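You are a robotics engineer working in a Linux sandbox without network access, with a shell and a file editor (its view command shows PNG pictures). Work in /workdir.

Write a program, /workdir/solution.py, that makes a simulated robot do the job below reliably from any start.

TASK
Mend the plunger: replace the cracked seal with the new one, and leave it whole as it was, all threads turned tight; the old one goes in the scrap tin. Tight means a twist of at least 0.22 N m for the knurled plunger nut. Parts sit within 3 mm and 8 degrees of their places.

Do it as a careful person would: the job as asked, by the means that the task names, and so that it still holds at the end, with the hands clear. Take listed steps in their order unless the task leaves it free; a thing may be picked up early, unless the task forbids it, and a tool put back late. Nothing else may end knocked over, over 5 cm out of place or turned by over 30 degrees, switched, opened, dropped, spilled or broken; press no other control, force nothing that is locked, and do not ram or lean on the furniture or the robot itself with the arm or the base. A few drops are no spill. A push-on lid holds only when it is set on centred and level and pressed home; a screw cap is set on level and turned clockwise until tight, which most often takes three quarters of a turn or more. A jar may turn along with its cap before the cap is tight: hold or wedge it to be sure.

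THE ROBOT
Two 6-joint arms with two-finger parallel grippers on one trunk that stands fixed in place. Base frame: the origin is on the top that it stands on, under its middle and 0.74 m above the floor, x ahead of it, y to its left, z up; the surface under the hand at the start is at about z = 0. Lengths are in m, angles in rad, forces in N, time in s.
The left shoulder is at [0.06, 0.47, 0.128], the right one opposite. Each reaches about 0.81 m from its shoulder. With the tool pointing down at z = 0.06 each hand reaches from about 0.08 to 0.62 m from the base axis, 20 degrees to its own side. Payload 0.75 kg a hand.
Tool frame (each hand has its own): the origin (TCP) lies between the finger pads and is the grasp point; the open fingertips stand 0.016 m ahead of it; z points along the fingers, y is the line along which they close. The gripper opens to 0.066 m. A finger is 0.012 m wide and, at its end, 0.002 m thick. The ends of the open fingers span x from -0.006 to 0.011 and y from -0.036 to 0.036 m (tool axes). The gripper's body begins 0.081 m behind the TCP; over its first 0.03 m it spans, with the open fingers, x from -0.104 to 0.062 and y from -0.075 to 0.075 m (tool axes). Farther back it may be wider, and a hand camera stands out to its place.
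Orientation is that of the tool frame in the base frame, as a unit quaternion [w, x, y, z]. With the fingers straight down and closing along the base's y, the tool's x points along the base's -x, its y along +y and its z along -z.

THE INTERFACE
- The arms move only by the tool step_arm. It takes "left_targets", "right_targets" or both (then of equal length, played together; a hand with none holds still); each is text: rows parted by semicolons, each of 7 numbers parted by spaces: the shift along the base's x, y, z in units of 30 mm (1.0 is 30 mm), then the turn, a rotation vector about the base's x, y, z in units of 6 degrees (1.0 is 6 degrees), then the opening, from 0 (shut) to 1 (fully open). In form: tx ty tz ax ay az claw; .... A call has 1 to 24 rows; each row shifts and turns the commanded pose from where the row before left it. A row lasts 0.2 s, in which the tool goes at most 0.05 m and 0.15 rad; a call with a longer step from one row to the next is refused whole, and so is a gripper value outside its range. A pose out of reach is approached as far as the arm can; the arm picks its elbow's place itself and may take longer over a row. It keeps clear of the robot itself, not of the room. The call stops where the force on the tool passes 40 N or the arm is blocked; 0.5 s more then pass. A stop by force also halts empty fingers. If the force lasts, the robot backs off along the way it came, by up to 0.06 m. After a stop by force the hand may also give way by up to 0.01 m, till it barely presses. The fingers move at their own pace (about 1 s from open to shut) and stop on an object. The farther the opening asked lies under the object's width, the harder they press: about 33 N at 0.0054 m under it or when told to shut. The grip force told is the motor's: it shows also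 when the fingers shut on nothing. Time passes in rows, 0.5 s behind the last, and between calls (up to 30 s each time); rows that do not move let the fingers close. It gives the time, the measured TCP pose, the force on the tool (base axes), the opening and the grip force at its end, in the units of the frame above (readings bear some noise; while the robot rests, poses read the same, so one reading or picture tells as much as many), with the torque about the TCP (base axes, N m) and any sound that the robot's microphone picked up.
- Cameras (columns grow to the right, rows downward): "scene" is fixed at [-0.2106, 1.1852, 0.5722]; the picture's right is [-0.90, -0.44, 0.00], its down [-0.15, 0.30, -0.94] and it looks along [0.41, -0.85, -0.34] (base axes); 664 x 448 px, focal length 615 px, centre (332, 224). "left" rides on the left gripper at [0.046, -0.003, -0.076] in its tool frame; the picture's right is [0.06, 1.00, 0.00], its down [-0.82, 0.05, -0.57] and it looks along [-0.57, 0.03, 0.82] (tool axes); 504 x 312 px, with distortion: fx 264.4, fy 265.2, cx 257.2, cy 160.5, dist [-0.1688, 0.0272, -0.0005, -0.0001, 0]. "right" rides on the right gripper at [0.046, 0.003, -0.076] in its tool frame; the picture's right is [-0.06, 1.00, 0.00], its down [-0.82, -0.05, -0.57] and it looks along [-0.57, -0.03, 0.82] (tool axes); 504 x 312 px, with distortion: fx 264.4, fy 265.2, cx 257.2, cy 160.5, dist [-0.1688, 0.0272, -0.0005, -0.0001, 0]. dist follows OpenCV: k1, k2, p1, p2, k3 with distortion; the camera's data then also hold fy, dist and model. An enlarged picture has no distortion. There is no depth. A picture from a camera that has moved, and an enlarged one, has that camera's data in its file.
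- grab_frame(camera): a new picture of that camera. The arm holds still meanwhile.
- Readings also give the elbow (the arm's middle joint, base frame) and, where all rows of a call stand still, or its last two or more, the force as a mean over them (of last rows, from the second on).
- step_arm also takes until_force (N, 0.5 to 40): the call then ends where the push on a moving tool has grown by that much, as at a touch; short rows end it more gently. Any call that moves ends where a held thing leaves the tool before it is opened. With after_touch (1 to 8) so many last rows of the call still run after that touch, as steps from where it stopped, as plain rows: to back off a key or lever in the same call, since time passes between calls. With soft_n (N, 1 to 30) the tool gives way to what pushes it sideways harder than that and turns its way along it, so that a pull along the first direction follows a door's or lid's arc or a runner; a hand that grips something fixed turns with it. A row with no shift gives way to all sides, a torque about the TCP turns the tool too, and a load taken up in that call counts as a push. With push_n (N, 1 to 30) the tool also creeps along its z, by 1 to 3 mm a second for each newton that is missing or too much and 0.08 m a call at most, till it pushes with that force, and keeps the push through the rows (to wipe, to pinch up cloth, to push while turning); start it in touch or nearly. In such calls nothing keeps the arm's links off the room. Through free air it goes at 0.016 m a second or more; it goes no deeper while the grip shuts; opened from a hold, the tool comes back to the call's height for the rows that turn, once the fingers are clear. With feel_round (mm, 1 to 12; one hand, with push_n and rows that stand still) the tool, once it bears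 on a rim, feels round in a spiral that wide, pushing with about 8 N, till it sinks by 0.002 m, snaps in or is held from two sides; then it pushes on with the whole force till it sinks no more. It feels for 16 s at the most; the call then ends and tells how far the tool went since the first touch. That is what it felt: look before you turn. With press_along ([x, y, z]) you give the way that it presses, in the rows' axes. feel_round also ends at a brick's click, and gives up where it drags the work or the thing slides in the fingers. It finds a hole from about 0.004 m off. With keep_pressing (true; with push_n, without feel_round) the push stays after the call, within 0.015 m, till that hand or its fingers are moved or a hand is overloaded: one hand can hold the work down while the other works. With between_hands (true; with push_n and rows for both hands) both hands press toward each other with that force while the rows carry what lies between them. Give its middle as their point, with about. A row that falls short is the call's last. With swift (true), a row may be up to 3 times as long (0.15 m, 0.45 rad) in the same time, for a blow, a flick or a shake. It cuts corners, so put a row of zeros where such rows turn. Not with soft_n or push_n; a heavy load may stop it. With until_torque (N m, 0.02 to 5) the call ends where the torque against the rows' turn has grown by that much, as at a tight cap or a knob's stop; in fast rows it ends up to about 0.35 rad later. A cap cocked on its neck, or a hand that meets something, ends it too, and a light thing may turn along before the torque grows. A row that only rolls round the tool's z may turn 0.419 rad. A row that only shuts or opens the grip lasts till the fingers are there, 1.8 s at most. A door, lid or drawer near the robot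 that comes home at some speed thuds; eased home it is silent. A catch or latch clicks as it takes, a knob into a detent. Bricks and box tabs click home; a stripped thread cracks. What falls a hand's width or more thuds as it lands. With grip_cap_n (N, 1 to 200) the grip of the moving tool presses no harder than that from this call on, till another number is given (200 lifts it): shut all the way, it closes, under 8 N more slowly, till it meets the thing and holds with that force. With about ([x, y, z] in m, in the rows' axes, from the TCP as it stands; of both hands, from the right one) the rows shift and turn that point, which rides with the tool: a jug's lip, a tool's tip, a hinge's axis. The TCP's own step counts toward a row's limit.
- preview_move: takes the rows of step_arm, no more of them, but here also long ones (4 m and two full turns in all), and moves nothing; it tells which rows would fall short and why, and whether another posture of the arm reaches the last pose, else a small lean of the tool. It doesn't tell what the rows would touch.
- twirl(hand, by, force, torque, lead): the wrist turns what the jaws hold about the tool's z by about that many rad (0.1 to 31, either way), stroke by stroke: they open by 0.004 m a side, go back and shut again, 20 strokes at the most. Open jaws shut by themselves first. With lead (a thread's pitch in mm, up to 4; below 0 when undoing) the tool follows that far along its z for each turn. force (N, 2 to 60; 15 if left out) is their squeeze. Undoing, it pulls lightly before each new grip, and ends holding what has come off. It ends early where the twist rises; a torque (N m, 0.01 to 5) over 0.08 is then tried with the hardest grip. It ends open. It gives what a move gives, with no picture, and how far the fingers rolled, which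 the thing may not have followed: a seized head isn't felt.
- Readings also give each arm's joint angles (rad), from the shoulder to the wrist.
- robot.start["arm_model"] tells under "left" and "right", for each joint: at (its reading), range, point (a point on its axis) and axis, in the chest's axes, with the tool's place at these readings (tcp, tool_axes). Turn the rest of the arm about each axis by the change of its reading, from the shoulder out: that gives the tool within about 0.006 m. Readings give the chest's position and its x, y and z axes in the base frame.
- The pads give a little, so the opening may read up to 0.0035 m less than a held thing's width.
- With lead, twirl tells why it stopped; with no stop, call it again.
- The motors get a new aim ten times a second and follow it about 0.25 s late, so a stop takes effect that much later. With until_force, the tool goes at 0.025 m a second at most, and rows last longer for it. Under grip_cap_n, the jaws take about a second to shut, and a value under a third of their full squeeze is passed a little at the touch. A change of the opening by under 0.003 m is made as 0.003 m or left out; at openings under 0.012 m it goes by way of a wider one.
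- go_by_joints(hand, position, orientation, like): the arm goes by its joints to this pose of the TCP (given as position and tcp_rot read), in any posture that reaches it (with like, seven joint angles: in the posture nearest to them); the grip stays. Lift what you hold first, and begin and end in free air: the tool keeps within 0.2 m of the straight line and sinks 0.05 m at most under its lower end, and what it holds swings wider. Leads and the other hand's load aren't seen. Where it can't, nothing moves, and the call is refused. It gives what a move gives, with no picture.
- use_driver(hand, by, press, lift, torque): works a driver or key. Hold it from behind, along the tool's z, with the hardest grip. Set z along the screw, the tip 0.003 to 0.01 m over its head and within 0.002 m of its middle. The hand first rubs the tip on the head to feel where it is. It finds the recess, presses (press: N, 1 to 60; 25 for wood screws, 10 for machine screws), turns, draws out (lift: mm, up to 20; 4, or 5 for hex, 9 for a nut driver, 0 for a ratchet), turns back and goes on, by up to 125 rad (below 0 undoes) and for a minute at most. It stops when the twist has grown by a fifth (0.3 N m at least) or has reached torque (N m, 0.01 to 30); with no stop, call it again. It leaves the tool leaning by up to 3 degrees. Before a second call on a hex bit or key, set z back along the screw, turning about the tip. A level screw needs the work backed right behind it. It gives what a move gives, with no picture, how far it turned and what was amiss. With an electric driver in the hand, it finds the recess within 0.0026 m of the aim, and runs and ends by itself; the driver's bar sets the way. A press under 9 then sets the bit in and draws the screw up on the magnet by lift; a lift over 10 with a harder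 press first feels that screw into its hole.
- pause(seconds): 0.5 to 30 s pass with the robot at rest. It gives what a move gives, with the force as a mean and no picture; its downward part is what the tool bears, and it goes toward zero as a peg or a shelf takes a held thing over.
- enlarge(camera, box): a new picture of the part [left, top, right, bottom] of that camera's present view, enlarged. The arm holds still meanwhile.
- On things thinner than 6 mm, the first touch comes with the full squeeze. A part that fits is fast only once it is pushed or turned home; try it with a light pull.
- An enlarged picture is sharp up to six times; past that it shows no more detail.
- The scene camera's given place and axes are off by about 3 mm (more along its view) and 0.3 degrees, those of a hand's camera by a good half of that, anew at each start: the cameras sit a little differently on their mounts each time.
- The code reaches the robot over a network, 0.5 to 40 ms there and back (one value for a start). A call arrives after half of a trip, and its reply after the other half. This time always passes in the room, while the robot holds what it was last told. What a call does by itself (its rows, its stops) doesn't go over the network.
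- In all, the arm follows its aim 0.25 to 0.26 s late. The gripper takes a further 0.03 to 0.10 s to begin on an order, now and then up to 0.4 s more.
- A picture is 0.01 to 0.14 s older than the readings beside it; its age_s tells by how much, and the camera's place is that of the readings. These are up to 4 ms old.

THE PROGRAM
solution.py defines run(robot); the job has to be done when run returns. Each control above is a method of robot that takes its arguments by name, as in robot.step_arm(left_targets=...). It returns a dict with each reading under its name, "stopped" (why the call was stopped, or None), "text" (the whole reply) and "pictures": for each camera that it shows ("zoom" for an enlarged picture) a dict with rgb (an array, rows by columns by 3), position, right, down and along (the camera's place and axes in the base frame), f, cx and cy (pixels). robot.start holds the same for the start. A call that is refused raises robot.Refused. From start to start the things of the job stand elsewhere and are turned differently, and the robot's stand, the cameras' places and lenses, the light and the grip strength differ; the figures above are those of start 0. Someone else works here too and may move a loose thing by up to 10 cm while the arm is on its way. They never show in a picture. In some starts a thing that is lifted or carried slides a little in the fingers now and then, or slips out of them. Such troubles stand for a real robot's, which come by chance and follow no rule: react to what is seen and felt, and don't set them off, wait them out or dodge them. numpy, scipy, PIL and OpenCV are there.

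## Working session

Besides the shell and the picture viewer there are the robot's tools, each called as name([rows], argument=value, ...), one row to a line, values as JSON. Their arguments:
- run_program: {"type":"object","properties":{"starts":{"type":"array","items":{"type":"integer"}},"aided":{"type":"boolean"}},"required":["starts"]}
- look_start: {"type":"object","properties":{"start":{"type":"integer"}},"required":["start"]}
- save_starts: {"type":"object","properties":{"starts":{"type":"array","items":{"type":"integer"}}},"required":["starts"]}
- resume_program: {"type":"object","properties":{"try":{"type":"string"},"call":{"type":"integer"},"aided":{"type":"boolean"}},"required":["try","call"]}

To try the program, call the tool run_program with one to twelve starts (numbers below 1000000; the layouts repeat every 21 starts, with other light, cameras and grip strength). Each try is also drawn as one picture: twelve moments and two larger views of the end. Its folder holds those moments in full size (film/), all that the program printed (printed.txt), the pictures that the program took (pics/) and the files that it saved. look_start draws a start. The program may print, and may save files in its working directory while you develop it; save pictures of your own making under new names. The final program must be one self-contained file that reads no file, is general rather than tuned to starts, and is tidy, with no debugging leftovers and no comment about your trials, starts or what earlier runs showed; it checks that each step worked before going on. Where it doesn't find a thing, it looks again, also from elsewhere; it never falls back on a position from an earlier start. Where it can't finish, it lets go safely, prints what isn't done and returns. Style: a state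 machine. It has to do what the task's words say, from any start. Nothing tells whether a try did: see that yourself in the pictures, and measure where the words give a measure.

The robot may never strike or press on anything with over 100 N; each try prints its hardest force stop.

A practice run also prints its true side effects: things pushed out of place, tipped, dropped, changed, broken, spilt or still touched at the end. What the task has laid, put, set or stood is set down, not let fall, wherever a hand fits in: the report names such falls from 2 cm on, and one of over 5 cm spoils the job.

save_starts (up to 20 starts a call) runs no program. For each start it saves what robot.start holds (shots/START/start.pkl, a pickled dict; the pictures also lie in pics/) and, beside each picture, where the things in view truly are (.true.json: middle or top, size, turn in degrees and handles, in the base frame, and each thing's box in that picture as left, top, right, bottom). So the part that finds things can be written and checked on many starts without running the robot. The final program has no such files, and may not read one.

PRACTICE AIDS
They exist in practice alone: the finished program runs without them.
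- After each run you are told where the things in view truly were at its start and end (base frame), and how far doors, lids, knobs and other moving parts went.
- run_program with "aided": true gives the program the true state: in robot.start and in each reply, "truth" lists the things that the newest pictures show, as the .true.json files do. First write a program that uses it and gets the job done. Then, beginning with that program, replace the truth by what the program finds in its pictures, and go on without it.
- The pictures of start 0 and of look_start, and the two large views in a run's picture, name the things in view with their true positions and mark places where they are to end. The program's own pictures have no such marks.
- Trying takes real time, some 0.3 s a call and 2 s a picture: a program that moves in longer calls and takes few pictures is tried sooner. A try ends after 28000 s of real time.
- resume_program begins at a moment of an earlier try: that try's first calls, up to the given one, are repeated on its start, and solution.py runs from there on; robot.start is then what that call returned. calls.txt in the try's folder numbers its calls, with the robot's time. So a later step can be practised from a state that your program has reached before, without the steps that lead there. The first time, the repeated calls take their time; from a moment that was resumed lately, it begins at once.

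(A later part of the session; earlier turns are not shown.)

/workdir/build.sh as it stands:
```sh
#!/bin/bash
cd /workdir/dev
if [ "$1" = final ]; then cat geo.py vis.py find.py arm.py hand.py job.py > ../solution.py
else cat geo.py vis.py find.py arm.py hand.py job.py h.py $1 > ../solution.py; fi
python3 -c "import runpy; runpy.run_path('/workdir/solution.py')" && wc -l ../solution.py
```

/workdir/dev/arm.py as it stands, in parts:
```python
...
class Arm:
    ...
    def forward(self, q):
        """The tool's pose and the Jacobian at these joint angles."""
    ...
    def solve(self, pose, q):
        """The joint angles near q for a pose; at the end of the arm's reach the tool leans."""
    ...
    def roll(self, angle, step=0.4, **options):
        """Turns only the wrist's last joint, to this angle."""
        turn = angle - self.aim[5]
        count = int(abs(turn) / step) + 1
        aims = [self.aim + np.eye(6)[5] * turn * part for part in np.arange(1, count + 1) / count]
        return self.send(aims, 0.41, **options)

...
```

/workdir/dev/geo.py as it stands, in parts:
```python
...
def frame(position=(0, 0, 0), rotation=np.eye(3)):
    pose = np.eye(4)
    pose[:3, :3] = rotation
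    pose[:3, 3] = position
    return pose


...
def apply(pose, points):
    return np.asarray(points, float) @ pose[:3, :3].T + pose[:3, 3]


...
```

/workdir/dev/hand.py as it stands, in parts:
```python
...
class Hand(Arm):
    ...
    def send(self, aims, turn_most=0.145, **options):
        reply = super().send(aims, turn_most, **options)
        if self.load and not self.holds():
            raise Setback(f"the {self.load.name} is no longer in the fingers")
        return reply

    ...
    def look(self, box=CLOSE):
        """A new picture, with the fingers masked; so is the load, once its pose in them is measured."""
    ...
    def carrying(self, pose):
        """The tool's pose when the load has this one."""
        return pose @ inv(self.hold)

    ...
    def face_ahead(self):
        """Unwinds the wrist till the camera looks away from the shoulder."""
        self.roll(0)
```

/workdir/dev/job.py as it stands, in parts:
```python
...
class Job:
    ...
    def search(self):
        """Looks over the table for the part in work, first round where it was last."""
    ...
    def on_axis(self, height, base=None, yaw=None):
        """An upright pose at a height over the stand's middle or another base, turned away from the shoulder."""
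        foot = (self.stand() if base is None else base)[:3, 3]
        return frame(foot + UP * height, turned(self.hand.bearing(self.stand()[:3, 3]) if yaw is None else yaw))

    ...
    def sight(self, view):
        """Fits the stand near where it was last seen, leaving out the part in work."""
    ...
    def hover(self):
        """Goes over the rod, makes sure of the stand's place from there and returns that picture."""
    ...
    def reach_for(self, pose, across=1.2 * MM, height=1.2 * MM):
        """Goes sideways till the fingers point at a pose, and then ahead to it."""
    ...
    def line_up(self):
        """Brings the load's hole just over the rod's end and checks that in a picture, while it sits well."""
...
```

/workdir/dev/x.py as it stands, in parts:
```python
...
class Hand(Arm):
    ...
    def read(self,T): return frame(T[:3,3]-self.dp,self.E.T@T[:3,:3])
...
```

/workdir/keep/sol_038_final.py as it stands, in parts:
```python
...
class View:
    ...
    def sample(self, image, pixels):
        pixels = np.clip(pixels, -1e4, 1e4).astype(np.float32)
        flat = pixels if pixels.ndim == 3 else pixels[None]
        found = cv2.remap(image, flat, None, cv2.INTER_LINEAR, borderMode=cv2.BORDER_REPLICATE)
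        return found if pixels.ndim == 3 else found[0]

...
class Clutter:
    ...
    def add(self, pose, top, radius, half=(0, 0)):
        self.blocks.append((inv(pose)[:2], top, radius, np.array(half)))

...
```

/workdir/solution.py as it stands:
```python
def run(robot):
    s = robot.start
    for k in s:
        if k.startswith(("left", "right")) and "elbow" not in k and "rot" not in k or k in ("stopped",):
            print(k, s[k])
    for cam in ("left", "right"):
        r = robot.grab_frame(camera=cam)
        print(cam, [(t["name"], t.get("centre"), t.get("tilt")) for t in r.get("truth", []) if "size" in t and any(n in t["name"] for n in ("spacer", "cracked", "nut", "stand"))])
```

resume_program(try="038_start625713", call=280, aided=true)

```text
start 625713: the program ran to its end; ended at 336 s after 2 calls; force stops 1, the hardest at 40 N; side effects: plunger nut is still touched; picture: runs/044_start625713/film.png
truly, at the start (base frame, m): plunger stand middle [0.394, 0.06, 0.065], turned -102.0 degrees; seal middle [0.384, 0.421, 0.017], turned 71.0 degrees; brass spacer middle [0.394, 0.06, 0.073], turned -102.0 degrees; seal middle [0.394, 0.06, 0.094], turned -102.0 degrees; brass follower middle [0.394, 0.06, 0.102], turned -102.0 degrees; knurled plunger nut middle [0.394, 0.06, 0.123], turned -102.0 degrees; cracked seal middle [0.394, 0.06, 0.064], turned -102.0 degrees; scrap tin top [0.329, -0.133, 0.004], turned -69.0 degrees; scrap tin middle [0.329, -0.133, 0.018], turned -69.0 degrees; plunger parts board middle [0.328, 0.341, 0.008], turned -91.0 degrees; plunger leaflet middle [0.621, 0.075, 0.133], turned -90.0 degrees
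truly, at the end (base frame, m): plunger stand middle [0.394, 0.06, 0.065], turned -102.0 degrees; seal middle [0.394, 0.06, 0.064], turned 87.0 degrees; brass spacer middle [0.394, 0.061, 0.073], turned -118.0 degrees; seal middle [0.394, 0.06, 0.094], turned -117.0 degrees; brass follower middle [0.394, 0.06, 0.103], turned -102.0 degrees; knurled plunger nut middle [0.394, 0.06, 0.134], turned -149.0 degrees; cracked seal middle [0.206, -0.018, 0.008], turned -124.0 degrees; plunger leaflet middle [0.621, 0.075, 0.133], turned -90.0 degrees; scrap tin middle [0.329, -0.133, 0.018], turned -69.0 degrees; plunger parts board middle [0.328, 0.341, 0.008], turned -91.0 degrees; brown shorts middle [0.311, -0.532, 0.032], its own corners (two of the hem, then the upper outer ends) [[0.268, -0.493, 0.001], [0.288, -0.6, 0.001], [0.316, -0.611, 0.023], [0.225, -0.5, 0.001]], the middle of its top edge [0.324, -0.612, 0.051], 21% lying open
stopped None
left_position [0.3965, 0.0605, 0.146]
left_contact_force [5.2, -8.1, -6.5]
left_wrist_torque [0.13, 0.36, -0.05]
left_finger_gap 0.0324
left_finger_force 33.5
left_joint angles [0.901, 0.651, 0.0, 0.867, -0.049, 1.616, 1.22]
right_position [0.2001, -0.3203, 0.2575]
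right_contact_force [-0.3, 0.2, 0.4]
right_wrist_torque [-0.02, -0.01, 0.0]
right_finger_gap 0.066
right_finger_force 0.0
right_joint angles [0.817, -0.497, 0.0, 1.944, 0.002, 1.703, 0.815]
left joints allow a turn about the tool's z of [4.189, -1.745]
left [('plunger stand', [0.394, 0.06, 0.065], 0), ('brass spacer', [0.394, 0.061, 0.073], 0), ('knurled plunger nut', [0.394, 0.06, 0.134], 0), ('cracked seal', [0.206, -0.018, 0.008], 0)]
right [('plunger stand', [0.394, 0.06, 0.065], 0), ('brass spacer', [0.394, 0.061, 0.073], 0), ('knurled plunger nut', [0.394, 0.06, 0.134], 0), ('cracked seal', [0.206, -0.018, 0.008], 0)]
```

```bash
cd /workdir && grep -n -B14 -A3 "start_nut" runs/039_start625713/out.txt | cut -c1-220 | tail -40; ls runs/039_start625713
```

```text
181-[295 339s]    sight True s0.86/376 [393.2  59.7] rise -0.6 [0.2 0.1 0.1] foot [ -1.5   5.  140.2]  stand[394, 60, 65] er nut[393, 65, 148]t1/149.0
182-[303 345s]    settle [-0.5 -0.3  6.5] -> [-0.5  0.4 -1.5] 7
183-[304 345s]    hold True [ 3.6 -0.  17.5] p-3.4 s0.92/131 gap 0.0329
184-[304 345s]    sight True s0.85/395 [392.9  59.8] rise -0.7 [-0.1  0.2  0.1] foot [  0.8  -0.5 135.6]  stand[394, 60, 65] er nut[395, 60, 143]t1/148.0
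185-[307 347s]    settle [-0.6  0.5 -1.6] -> [-0.4  0.1  0.7] 3
186-[308 347s]    hold True [ 3.6  0.  17.5] p-3.3 s0.89/131 gap 0.0329
187-[308 347s]    sight True s0.86/386 [393.3  60.2] rise -0.5 [-0.1  0.3  0.1] foot [  0.3  -0.4 133.3]  stand[394, 60, 65] er nut[394, 60, 141]
188-[309 349s]    roll 2.79 T -0.07 [394.9  56.6 151.2]
189-[310 349s]    hold True [ 3.6  0.  17.7] p-5.4 s0.98/132 gap 0.0329
190-[310 349s]    sight True s0.89/331 [392.7  60.8] rise -1.1 [-0.2  0.4  0.1] foot [  3.7  -7.3 133.4]  stand[394, 60, 65] er nut[396, 54, 141]t6/-53.0
191-[317 354s]    settle [-2.3  5.2 -1. ] -> [0.3 0.2 0.5] 7
192-[319 360s]    roll -2.8 T 0.05 [392.7  60.  145. ]
193-[321 361s]    hold True [ 2.4  0.1 19. ] p-3.9 s0.90/130 gap 0.0322
194-[321 361s]    sight True s0.83/360 [391.9  60.8] rise -0.1 [0.2 0.3 0.1] foot [  0.8  -0.9 126.5]  stand[394, 60, 65] er nut[394, 60, 133]
195:[321 361s]    start_nut True [  0.8  -0.9 126.5]
196-[321 361s]    release nut [392.8  60.  126.4] t1/35 lead [ -3.7 -10.9  18.9  11.7  -5.   -4.3]
197-[322 362s] TIGHTEN nut
198-[325 366s]    sight True s0.87/412 [392.2  60.7] rise -0.9 [0.4 0.3 0.1]  stand[394, 60, 65]
calls.txt
ck.pkl
film
film.png
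log.pkl
moves.txt
out.txt
pics
printed.txt
solution.py
start.pkl
```

```bash
cd /workdir && ls -d runs/*/moves.txt | wc -l; cat > /tmp/forces.py <<'EOF'
import glob,re,sys,numpy as np,collections
by=collections.defaultdict(list)
for f in sorted(glob.glob('/workdir/runs/0[2-9]*/moves.txt')):
    run=f.split('/')[-2]
    if len(sys.argv)>1 and not any(run.startswith(a) for a in sys.argv[1:]): continue
    best=collections.defaultdict(lambda:(0,''))
    for l in open(f):
        m=re.search(r'\] (\S+) \w rows.*F\[(.*?)\]',l)
        if not m: continue
        F=np.array(m.group(2).split(),float); n=np.linalg.norm(F)
        if n>best[m.group(1)][0]: best[m.group(1)]=(n,l[:10])
    for k,v in best.items(): by[k].append((round(v[0]),run,v[1]))
for k,v in by.items():
    a=np.array([x[0] for x in v]); print(k,len(a),'median',np.median(a),'p90',np.percentile(a,90),sorted(v)[-3:])
EOF
python3 /tmp/forces.py; sed -n 300,322p runs/039_start625713/moves.txt | cut -c1-200
```

```text
101
follow 79 median 27.0 p90 35.0 [(36, '037_start18', '[193 271s]'), (38, '027_start250440', '[22 34s] f'), (40, '029_start17', '[578 1081s')]
grip 78 median 23.0 p90 32.0 [(33, '029_start11', '[248 323s]'), (34, '036_start812440', '[228 478s]'), (34, '037_start18', '[184 261s]')]
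roll 78 median 22.0 p90 30.0 [(33, '037_start18', '[382 514s]'), (34, '030_start12', '[247 305s]'), (36, '029_start11', '[252 328s]')]
relax 77 median 12.0 p90 18.400000000000006 [(20, '023_start131', '[153 205s]'), (22, '020_start4', '[443 585s]'), (22, '029_start19', '[162 210s]')]
[368 419s] roll l rows 1 [393.5  58.7 132.3] q[0.89, 0.63, 0.0, 0.95, 0.0, 1.54, -2.8] F[ -2.8   5.6 -10.2] gap 32.2 trim[ -0.8   1.1 -11.3   2.    7.1   7.1]
[369 420s] grip l rows 1 [391.6  59.  132.8] q[0.89, 0.63, 0.0, 0.95, 0.0, 1.55, -2.8] F[-1.7  3.8 -8.4] gap 43.2 trim[ -0.8   1.1 -11.3   2.    7.1   7.1]
[370 421s] grip l rows 1 [391.6  58.9 133.3] q[0.89, 0.63, 0.0, 0.95, 0.0, 1.55, -2.8] F[ 2.8 -2.9 -4.1] gap 50.2 trim[ -0.8   1.1 -11.3   2.    7.1   7.1]
[371 424s] roll l rows 14 [391.9  58.1 135.2] q[0.89, 0.63, 0.0, 0.94, 0.0, 1.55, 2.79] F[ 3.4 -2.7 -2.6] gap 50.2 trim[ -0.8   1.1 -11.3   2.    7.1   7.1]
[373 425s] follow l rows 1 [392.3  59.7 135.2] q[0.89, 0.63, 0.0, 0.94, -0.0, 1.55, 2.79] F[-5.8  8.3 -1.5] gap 50.2 trim[ -0.8   1.1 -11.3   2.    7.1   7.1]
[374 426s] follow l rows 1 [390.9  61.2 132.1] q[0.89, 0.64, 0.0, 0.94, -0.01, 1.56, 2.79] F[-12.1  15.9  -5.3] gap 50.2 trim[ -0.8   5.9 -11.3   2.    7.2   7.1]
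[375 427s] follow l rows 1 [392.1  59.7 132.2] q[0.89, 0.64, 0.0, 0.94, -0.0, 1.55, 2.79] F[-11.6  14.9  -3.8] gap 50.2 trim[ -0.8   5.9 -11.3   2.    1.4   7.1]
[376 428s] follow l rows 1 [391.7  60.6 132. ] q[0.89, 0.64, 0.0, 0.94, -0.01, 1.56, 2.79] F[-5.3  6.8 -1.2] gap 50.2 trim[ -0.8   5.9 -11.3   2.    7.5   7.1]
[377 429s] grip l rows 1 [391.5  61.1 132. ] q[0.89, 0.64, 0.0, 0.94, -0.0, 1.56, 2.79] F[0.4 0.3 4.6] gap 33.1 trim[ -0.8   5.9 -11.3   2.    7.5   7.1]
[378 430s] follow l rows 1 [391.5  61.1 131.9] q[0.89, 0.64, 0.0, 0.94, -0.01, 1.56, 2.79] F[ 10.3 -12.7  15.7] gap 33.1 trim[ -0.8   5.9 -11.3   2.    7.5   7.1]
[379 431s] roll l rows 4 [393.4  60.5 131.7] q[0.89, 0.64, 0.0, 0.94, -0.01, 1.56, 1.6] F[ 11.7 -11.9  13.7] gap 33.1 trim[ -0.8   5.9 -11.3   2.    7.5   7.1]
[380 432s] roll l rows 1 [393.5  60.3 131.6] q[0.89, 0.64, 0.0, 0.94, -0.01, 1.55, 1.41] F[ 14.  -15.5  15.9] gap 33.1 trim[ -0.8   5.9 -11.3   2.    7.5   7.1]
[381 433s] roll l rows 1 [393.6  60.1 131.6] q[0.89, 0.64, 0.0, 0.94, -0.01, 1.55, 1.23] F[-4.5  6.   0.3] gap 33.1 trim[ -0.8   5.9 -11.3   2.    7.5   7.1]
[382 434s] roll l rows 1 [394.   60.  131.5] q[0.89, 0.64, 0.0, 0.94, -0.01, 1.55, 1.06] F[ 4.9 -4.6  5.7] gap 33.1 trim[ -0.8   5.9 -11.3   2.    7.5   7.1]
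[383 434s] roll l rows 1 [394.   59.7 131.5] q[0.89, 0.64, 0.0, 0.94, -0.0, 1.55, 0.87] F[ 4.  -3.5  4.3] gap 33.1 trim[ -0.8   5.9 -11.3   2.    7.5   7.1]
[384 435s] roll l rows 1 [393.6  59.3 131.2] q[0.89, 0.64, 0.0, 0.94, -0.0, 1.55, 0.69] F[ 4.1 -4.2  4.8] gap 33.1 trim[ -0.8   5.9 -11.3   2.    7.5   7.1]
[385 436s] roll l rows 1 [393.5  59.1 131.1] q[0.89, 0.64, 0.0, 0.94, -0.0, 1.54, 0.52] F[ 3.6 -2.8  5. ] gap 33.1 trim[ -0.8   5.9 -11.3   2.    7.5   7.1]
[386 436s] roll l rows 1 [393.4  58.8 131.1] q[0.89, 0.64, 0.0, 0.94, -0.0, 1.54, 0.33] F[ 5.9 -7.6  6.2] gap 33.1 trim[ -0.8   5.9 -11.3   2.    7.5   7.1]
[387 437s] roll l rows 1 [393.1  58.4 131.2] q[0.89, 0.64, 0.0, 0.94, 0.0, 1.54, 0.15] F[ 5.8 -7.   5.7] gap 33.1 trim[ -0.8   5.9 -11.3   2.    7.5   7.1]
[388 438s] roll l rows 1 [392.8  58.2 131.1] q[0.89, 0.64, 0.0, 0.94, 0.0, 1.54, -0.03] F[-3.9  5.1 -0.7] gap 33.1 trim[ -0.8   5.9 -11.3   2.    7.5   7.1]
[389 439s] roll l rows 1 [392.6  58.1 131.1] q[0.89, 0.64, 0.0, 0.94, 0.0, 1.54, -0.21] F[ 1.6 -1.   2.2] gap 33.1 trim[ -0.8   5.9 -11.3   2.    7.5   7.1]
[390 439s] roll l rows 1 [392.5  58.1 131.1] q[0.89, 0.64, 0.0, 0.94, 0.0, 1.54, -0.39] F[-1.4  1.7  0.2] gap 33.1 trim[ -0.8   5.9 -11.3   2.    7.5   7.1]
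[391 440s] roll l rows 1 [392.2  58.1 131. ] q[0.89, 0.64, 0.0, 0.94, 0.0, 1.55, -0.57] F[-0.4  1.5 -0.1] gap 33.1 trim[ -0.8   5.9 -11.3   2.    7.5   7.1]
```

```bash
cd /workdir && cat > /tmp/settles.py <<'EOF'
import glob,re,numpy as np
A=[];H=[]
for f in sorted(glob.glob('/workdir/runs/03*/out.txt')):
    st=''; L=open(f).read().split('\n')
    for i,l in enumerate(L):
        m=re.match(r'\[\d+ \d+s\] ([A-Z_]+) ',l)
        if m: st=m.group(1)
        m=re.search(r'settle \[(.*?)\] -> \[(.*?)\] (\d+)',l)
        if m: A.append((np.array(m.group(1).split(),float),np.array(m.group(2).split(),float),st,f.split('/')[-2],l[:10]))
        if 'start_nut' in l:
            h=[x for x in L[max(0,i-8):i] if 'hold True' in x]
            if h: H.append(float(re.search(r'\[ *(\S+)',h[0].split('hold True')[1]).group(1)))
for st in set(a[2] for a in A):
    z=np.array([a[0][2] for a in A if a[2]==st]); print(st,len(z),np.percentile(z,[0,1,5,50,95,99,100]).round(1))
print([(a[0],a[1],a[2],a[3],a[4]) for a in A if a[0][2]<-6.5][:30])
print(np.percentile(H,[0,10,50,90,100]),len(H))
EOF
python3 /tmp/settles.py
```

```text
TIGHTEN 96 [-5.  -4.8 -4.2  0.   4.9  5.4  5.8]
LIFT_OFF 68 [-2.9 -2.8 -2.2  0.2  3.2  4.   4.3]
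FETCH 144 [-8.5 -8.5 -6.  -1.5  0.6  1.2  2.9]
UNDO_NUT 116 [-4.5 -3.9 -3.4 -0.2  2.9  3.7  4.6]
THREAD_ON 165 [-5.8 -4.8 -2.2  0.4  4.9  7.   7.5]
[(array([-1.7,  0.8, -8.5]), array([-0.6, -0.7,  0.9]), 'FETCH', '030_start0', '[338 416s]'), (array([-2.7,  2.2, -8.4]), array([ 0.1, -2.6,  3.1]), 'FETCH', '033_start11', '[532 898s]'), (array([-0.2,  2.5, -6.9]), array([0.8, 0.1, 1.3]), 'FETCH', '037_start16', '[206 284s]'), (array([-0.5,  1.6, -8.5]), array([-0.9,  0.6, -0.9]), 'FETCH', '037_start18', '[216 294s]'), (array([ 0. ,  1.7, -6.8]), array([ 1.1, -0.2,  1.1]), 'FETCH', '037_start18', '[258 338s]'), (array([ 0.1,  0.9, -6.6]), array([ 0.5, -0.2,  1.3]), 'FETCH', '039_start625713', '[240 284s]')]
[1.6  1.8  2.9  3.95 6.2 ] 16
```

```bash
cd /workdir && cat > /tmp/standmove.py <<'EOF'
import glob,re,numpy as np
for f in sorted(glob.glob('/workdir/runs/03*/out.txt')+glob.glob('/workdir/runs/02[6-9]*/out.txt')):
    st='';last=None;ev=[]
    for l in open(f):
        m=re.match(r'\[\d+ \d+s\] ([A-Z_]+) ',l)
        if m: st=m.group(1)
        m=re.search(r' stand\[(-?\d+), (-?\d+), (\d+)\]',l)
        if m:
            p=np.array(m.groups(),float)
            if last is not None and np.linalg.norm(p-last)>1.5: ev.append(f"{st}{l[:l.index(' ')]}:{(p-last).astype(int).tolist()}")
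            last=p
    if ev: print(f.split('/')[-2],' '.join(ev))
EOF
python3 /tmp/standmove.py
```

```text
028_start13 THREAD_ON[337:[0, 2, 0]
028_start4 THREAD_ON[481:[-2, 0, 0]
039_start625713 TIGHTEN[450:[-2, 0, 0]
```

View /workdir/runs/038_start403899/film.png

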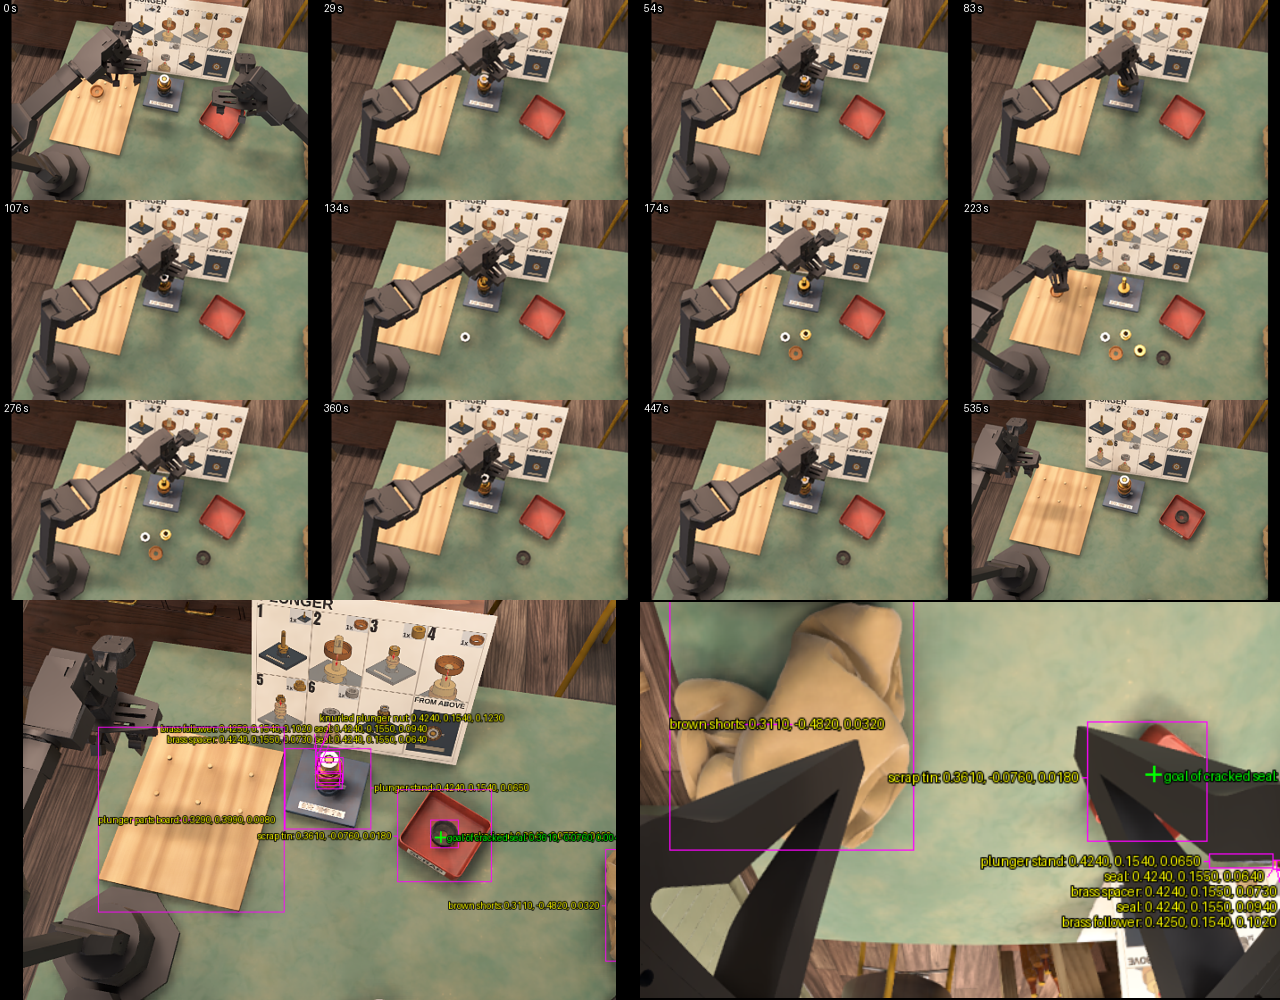

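```bash
cd /workdir && cat dev/ed.py; grep -n "THREAD_ON nut" runs/039_*/out.txt; sed -n 140,150p dev/h.py; cat > dev/exp13.py <<'EOF'

def experiment(job,state):
    h=job.hand
    job.hover(); job.line_up()
    def at(height): return h.carrying(job.on_axis(height,yaw=h.yaw()))
    def spin(angle,about):
        turn=angle-h.aim[5]; count=int(abs(turn)/0.14)+1; start=h.forward(h.aim)[0]; aims=[]
        for part in np.arange(1,count+1)/count:
            aim=h.aim+np.eye(6)[5]*turn*part; pose=h.forward(aim)[0]
            aims.append(h.solve(frame(apply(start,about)-apply(pose,about))@pose,aim))
        return h.send(aims,until_torque=0.15)
    for mode in (0,1,0,1):
        h.roll(SWING); job.sight(job.look()); job.reach_for(at(ROD_TOP+3*MM),0.5*MM)
        h.go(at(NUT_FREE-3*MM),pace=0.004,free=False)
        about=h.hold[:3,3].copy()*mode
        out=[np.array(h.reply['left_contact_force'])]
        for a in list(np.linspace(SWING,-SWING,7)[1:])+list(np.linspace(-SWING,SWING,7)[1:]):
            r=spin(a,about); out.append(np.array(r['left_contact_force']))
            if r['stopped']: print('stop',r['stopped'][:70])
        print(mode,(h.hold[:3,3]*1000).round(1),[round(float(np.hypot(*f[:2]))) for f in out],[round(float(f[2])) for f in out])
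        h.go(at(ROD_TOP+0.012),pace=0.01,free=False); h.face_ahead(); job.sight(job.look())
EOF
python3 - <<'EOF'
import pickle
for r in ('039_start625713','039_start403899','039_start527282'):
    ck=pickle.load(open(f'/workdir/runs/{r}/ck.pkl','rb'))
    print(r,[(c,pickle.loads(v)[0]) for c,v in ck.items()][-7:])
EOF
```

```text
def sub(f,a,b,n=1):
    f='/workdir/dev/'+f; s=open(f).read(); assert s.count(a)>=1,(f,a); assert n!=1 or s.count(a)==1,(f,a,s.count(a)); open(f,'w').write(s.replace(a,b))
def between(f,a,b,new):
    f='/workdir/dev/'+f; s=open(f).read(); i=s.index(a); j=s.index(b,i); open(f,'w').write(s[:i]+new+s[j:])
runs/039_start403899/out.txt:193:[318 377s] THREAD_ON nut
runs/039_start527282/out.txt:168:[261 310s] THREAD_ON nut
runs/039_start625713/out.txt:179:[293 336s] THREAD_ON nut
        if 'experiment' in globals(): experiment(job,state)
        else: job.run(state)
    except Cap: print('CAPPED'); say('CAPPED')
    finally:
        pickle.dump(LOG,open('log.pkl','wb')); pickle.dump(CK,open('ck.pkl','wb')); open('out.txt','w').write('\n'.join(OUT)+'\n'); open('moves.txt','w').write('\n'.join(CALLS)+'\n')
        print('cpu',round(time.process_time()-t0),'looks',len(LOG))
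039_start625713 [(269, 'thread_on'), (285, 'fetch'), (293, 'thread_on'), (322, 'tighten'), (450, 'fetch'), (459, 'put_in_tin'), (467, 'finish')]
039_start403899 [(293, 'thread_on'), (310, 'fetch'), (318, 'thread_on'), (346, 'tighten'), (466, 'fetch'), (476, 'put_in_tin'), (484, 'finish')]
039_start527282 [(236, 'thread_on'), (252, 'fetch'), (261, 'thread_on'), (284, 'tighten'), (402, 'fetch'), (411, 'put_in_tin'), (419, 'finish')]
```

```bash
cd /workdir && echo "039_start625713 293" > dev/resume.txt && ./build.sh exp13.py
```

```text
1949 ../solution.py
```

resume_program(try="039_start625713", call=293, aided=true)

```text
start 625713: the program crashed; ended at 421 s after 65 calls; force stops 0; side effects: none; picture: runs/045_start625713/film.png
truly, at the start (base frame, m): plunger stand middle [0.394, 0.06, 0.065], turned -102.0 degrees; seal middle [0.384, 0.421, 0.017], turned 71.0 degrees; brass spacer middle [0.394, 0.06, 0.073], turned -102.0 degrees; seal middle [0.394, 0.06, 0.094], turned -102.0 degrees; brass follower middle [0.394, 0.06, 0.102], turned -102.0 degrees; knurled plunger nut middle [0.394, 0.06, 0.123], turned -102.0 degrees; cracked seal middle [0.394, 0.06, 0.064], turned -102.0 degrees; scrap tin top [0.329, -0.133, 0.004], turned -69.0 degrees; scrap tin middle [0.329, -0.133, 0.018], turned -69.0 degrees; plunger parts board middle [0.328, 0.341, 0.008], turned -91.0 degrees; plunger leaflet middle [0.621, 0.075, 0.133], turned -90.0 degrees
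truly, at the end (base frame, m): plunger stand middle [0.393, 0.06, 0.065], turned -103.0 degrees; seal middle [0.393, 0.061, 0.064], turned 86.0 degrees; brass spacer middle [0.393, 0.06, 0.073], turned -116.0 degrees; seal middle [0.393, 0.06, 0.094], turned -128.0 degrees; brass follower middle [0.393, 0.061, 0.103], turned -101.0 degrees; knurled plunger nut middle [0.393, 0.06, 0.134], turned -171.0 degrees; cracked seal middle [0.183, -0.029, 0.008], turned -127.0 degrees; scrap tin top [0.329, -0.133, 0.004], turned -69.0 degrees; plunger leaflet middle [0.621, 0.075, 0.133], turned -90.0 degrees; scrap tin middle [0.329, -0.133, 0.018], turned -69.0 degrees; plunger parts board middle [0.328, 0.341, 0.008], turned -91.0 degrees; brown shorts middle [0.311, -0.532, 0.032], its own corners (two of the hem, then the upper outer ends) [[0.268, -0.493, 0.001], [0.288, -0.6, 0.001], [0.316, -0.611, 0.023], [0.225, -0.5, 0.001]], the middle of its top edge [0.324, -0.612, 0.051], 21% lying open
0 [ 3.5  0.  17.6] [29, 16, 18, 3, 10, 8, 11, 0, 20, 3, 3, 22, 3] [9, -3, -5, -10, -17, -6, -4, -12, -3, -11, -10, 3, -6]
1 [ 1.5  0.  21.3] [36, 14, 7, 19, 2, 1, 24, 9, 28, 13, 20, 9, 20] [6, -6, -16, -22, -12, -11, -2, -17, -25, -18, 1, -6, -2]
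cpu 1 looks 7
Traceback (most recent call last):
  File "solution.py", line 1923, in run
    if 'experiment' in globals(): experiment(job,state)
                                  ~~~~~~~~~~^^^^^^^^^^^
  File "solution.py", line 1946, in experiment
    r=spin(a,about); out.append(np.array(r['left_contact_force']))
  File "solution.py", line 1939, in spin
    return h.send(aims,until_torque=0.15)
           ~~~~~~^^^^^^^^^^^^^^^^^^^^^^^^
  File "solution.py", line 844, in send
    raise Setback(f"the {self.load.name} is no longer in the fingers")
<run_path>.Setback: the nut is no longer in the fingers
```

```bash
cd /workdir && ./build.sh final && cmp solution.py keep/sol_038_final.py && python3 - <<'EOF'
import os,random,re
used={int(m.group(1)) for d in os.listdir('/workdir/runs') if (m:=re.search(r'start(\d+)',d))}|{int(d) for d in os.listdir('/workdir/shots') if d.isdigit()}
last=[428741, 403899, 527282, 434045, 294952, 285600, 625713, 738791, 248740, 837856, 182553, 790948]
print(sorted(s%21 for s in last))
random.seed(46)
rest=[l for l in range(21) if l not in {s%21 for s in last}]
order=rest+random.sample(range(21),21)+random.sample(range(21),21)
out=[]
for l in order:
    while (s:=21*random.randrange(2000,47000)+l) in used: pass
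    used.add(s); out.append(s)
for i in range(0,48,12): print(out[i:i+12])
EOF
```

```text
1783 ../solution.py
[0, 0, 4, 5, 6, 7, 11, 14, 16, 17, 18, 19]
[188791, 860498, 530211, 137012, 880329, 503842, 675624, 600781, 294876, 570296, 457256, 532824]
[322267, 200053, 844762, 383527, 881904, 973358, 474367, 130872, 432758, 201366, 549659, 812836]
[293817, 545513, 771155, 953168, 824547, 919395, 843373, 278115, 788775, 302768, 132577, 584680]
[180572, 506092, 281779, 829045, 43404, 968297, 297285, 456052, 598233, 832849, 951827, 73895]
```

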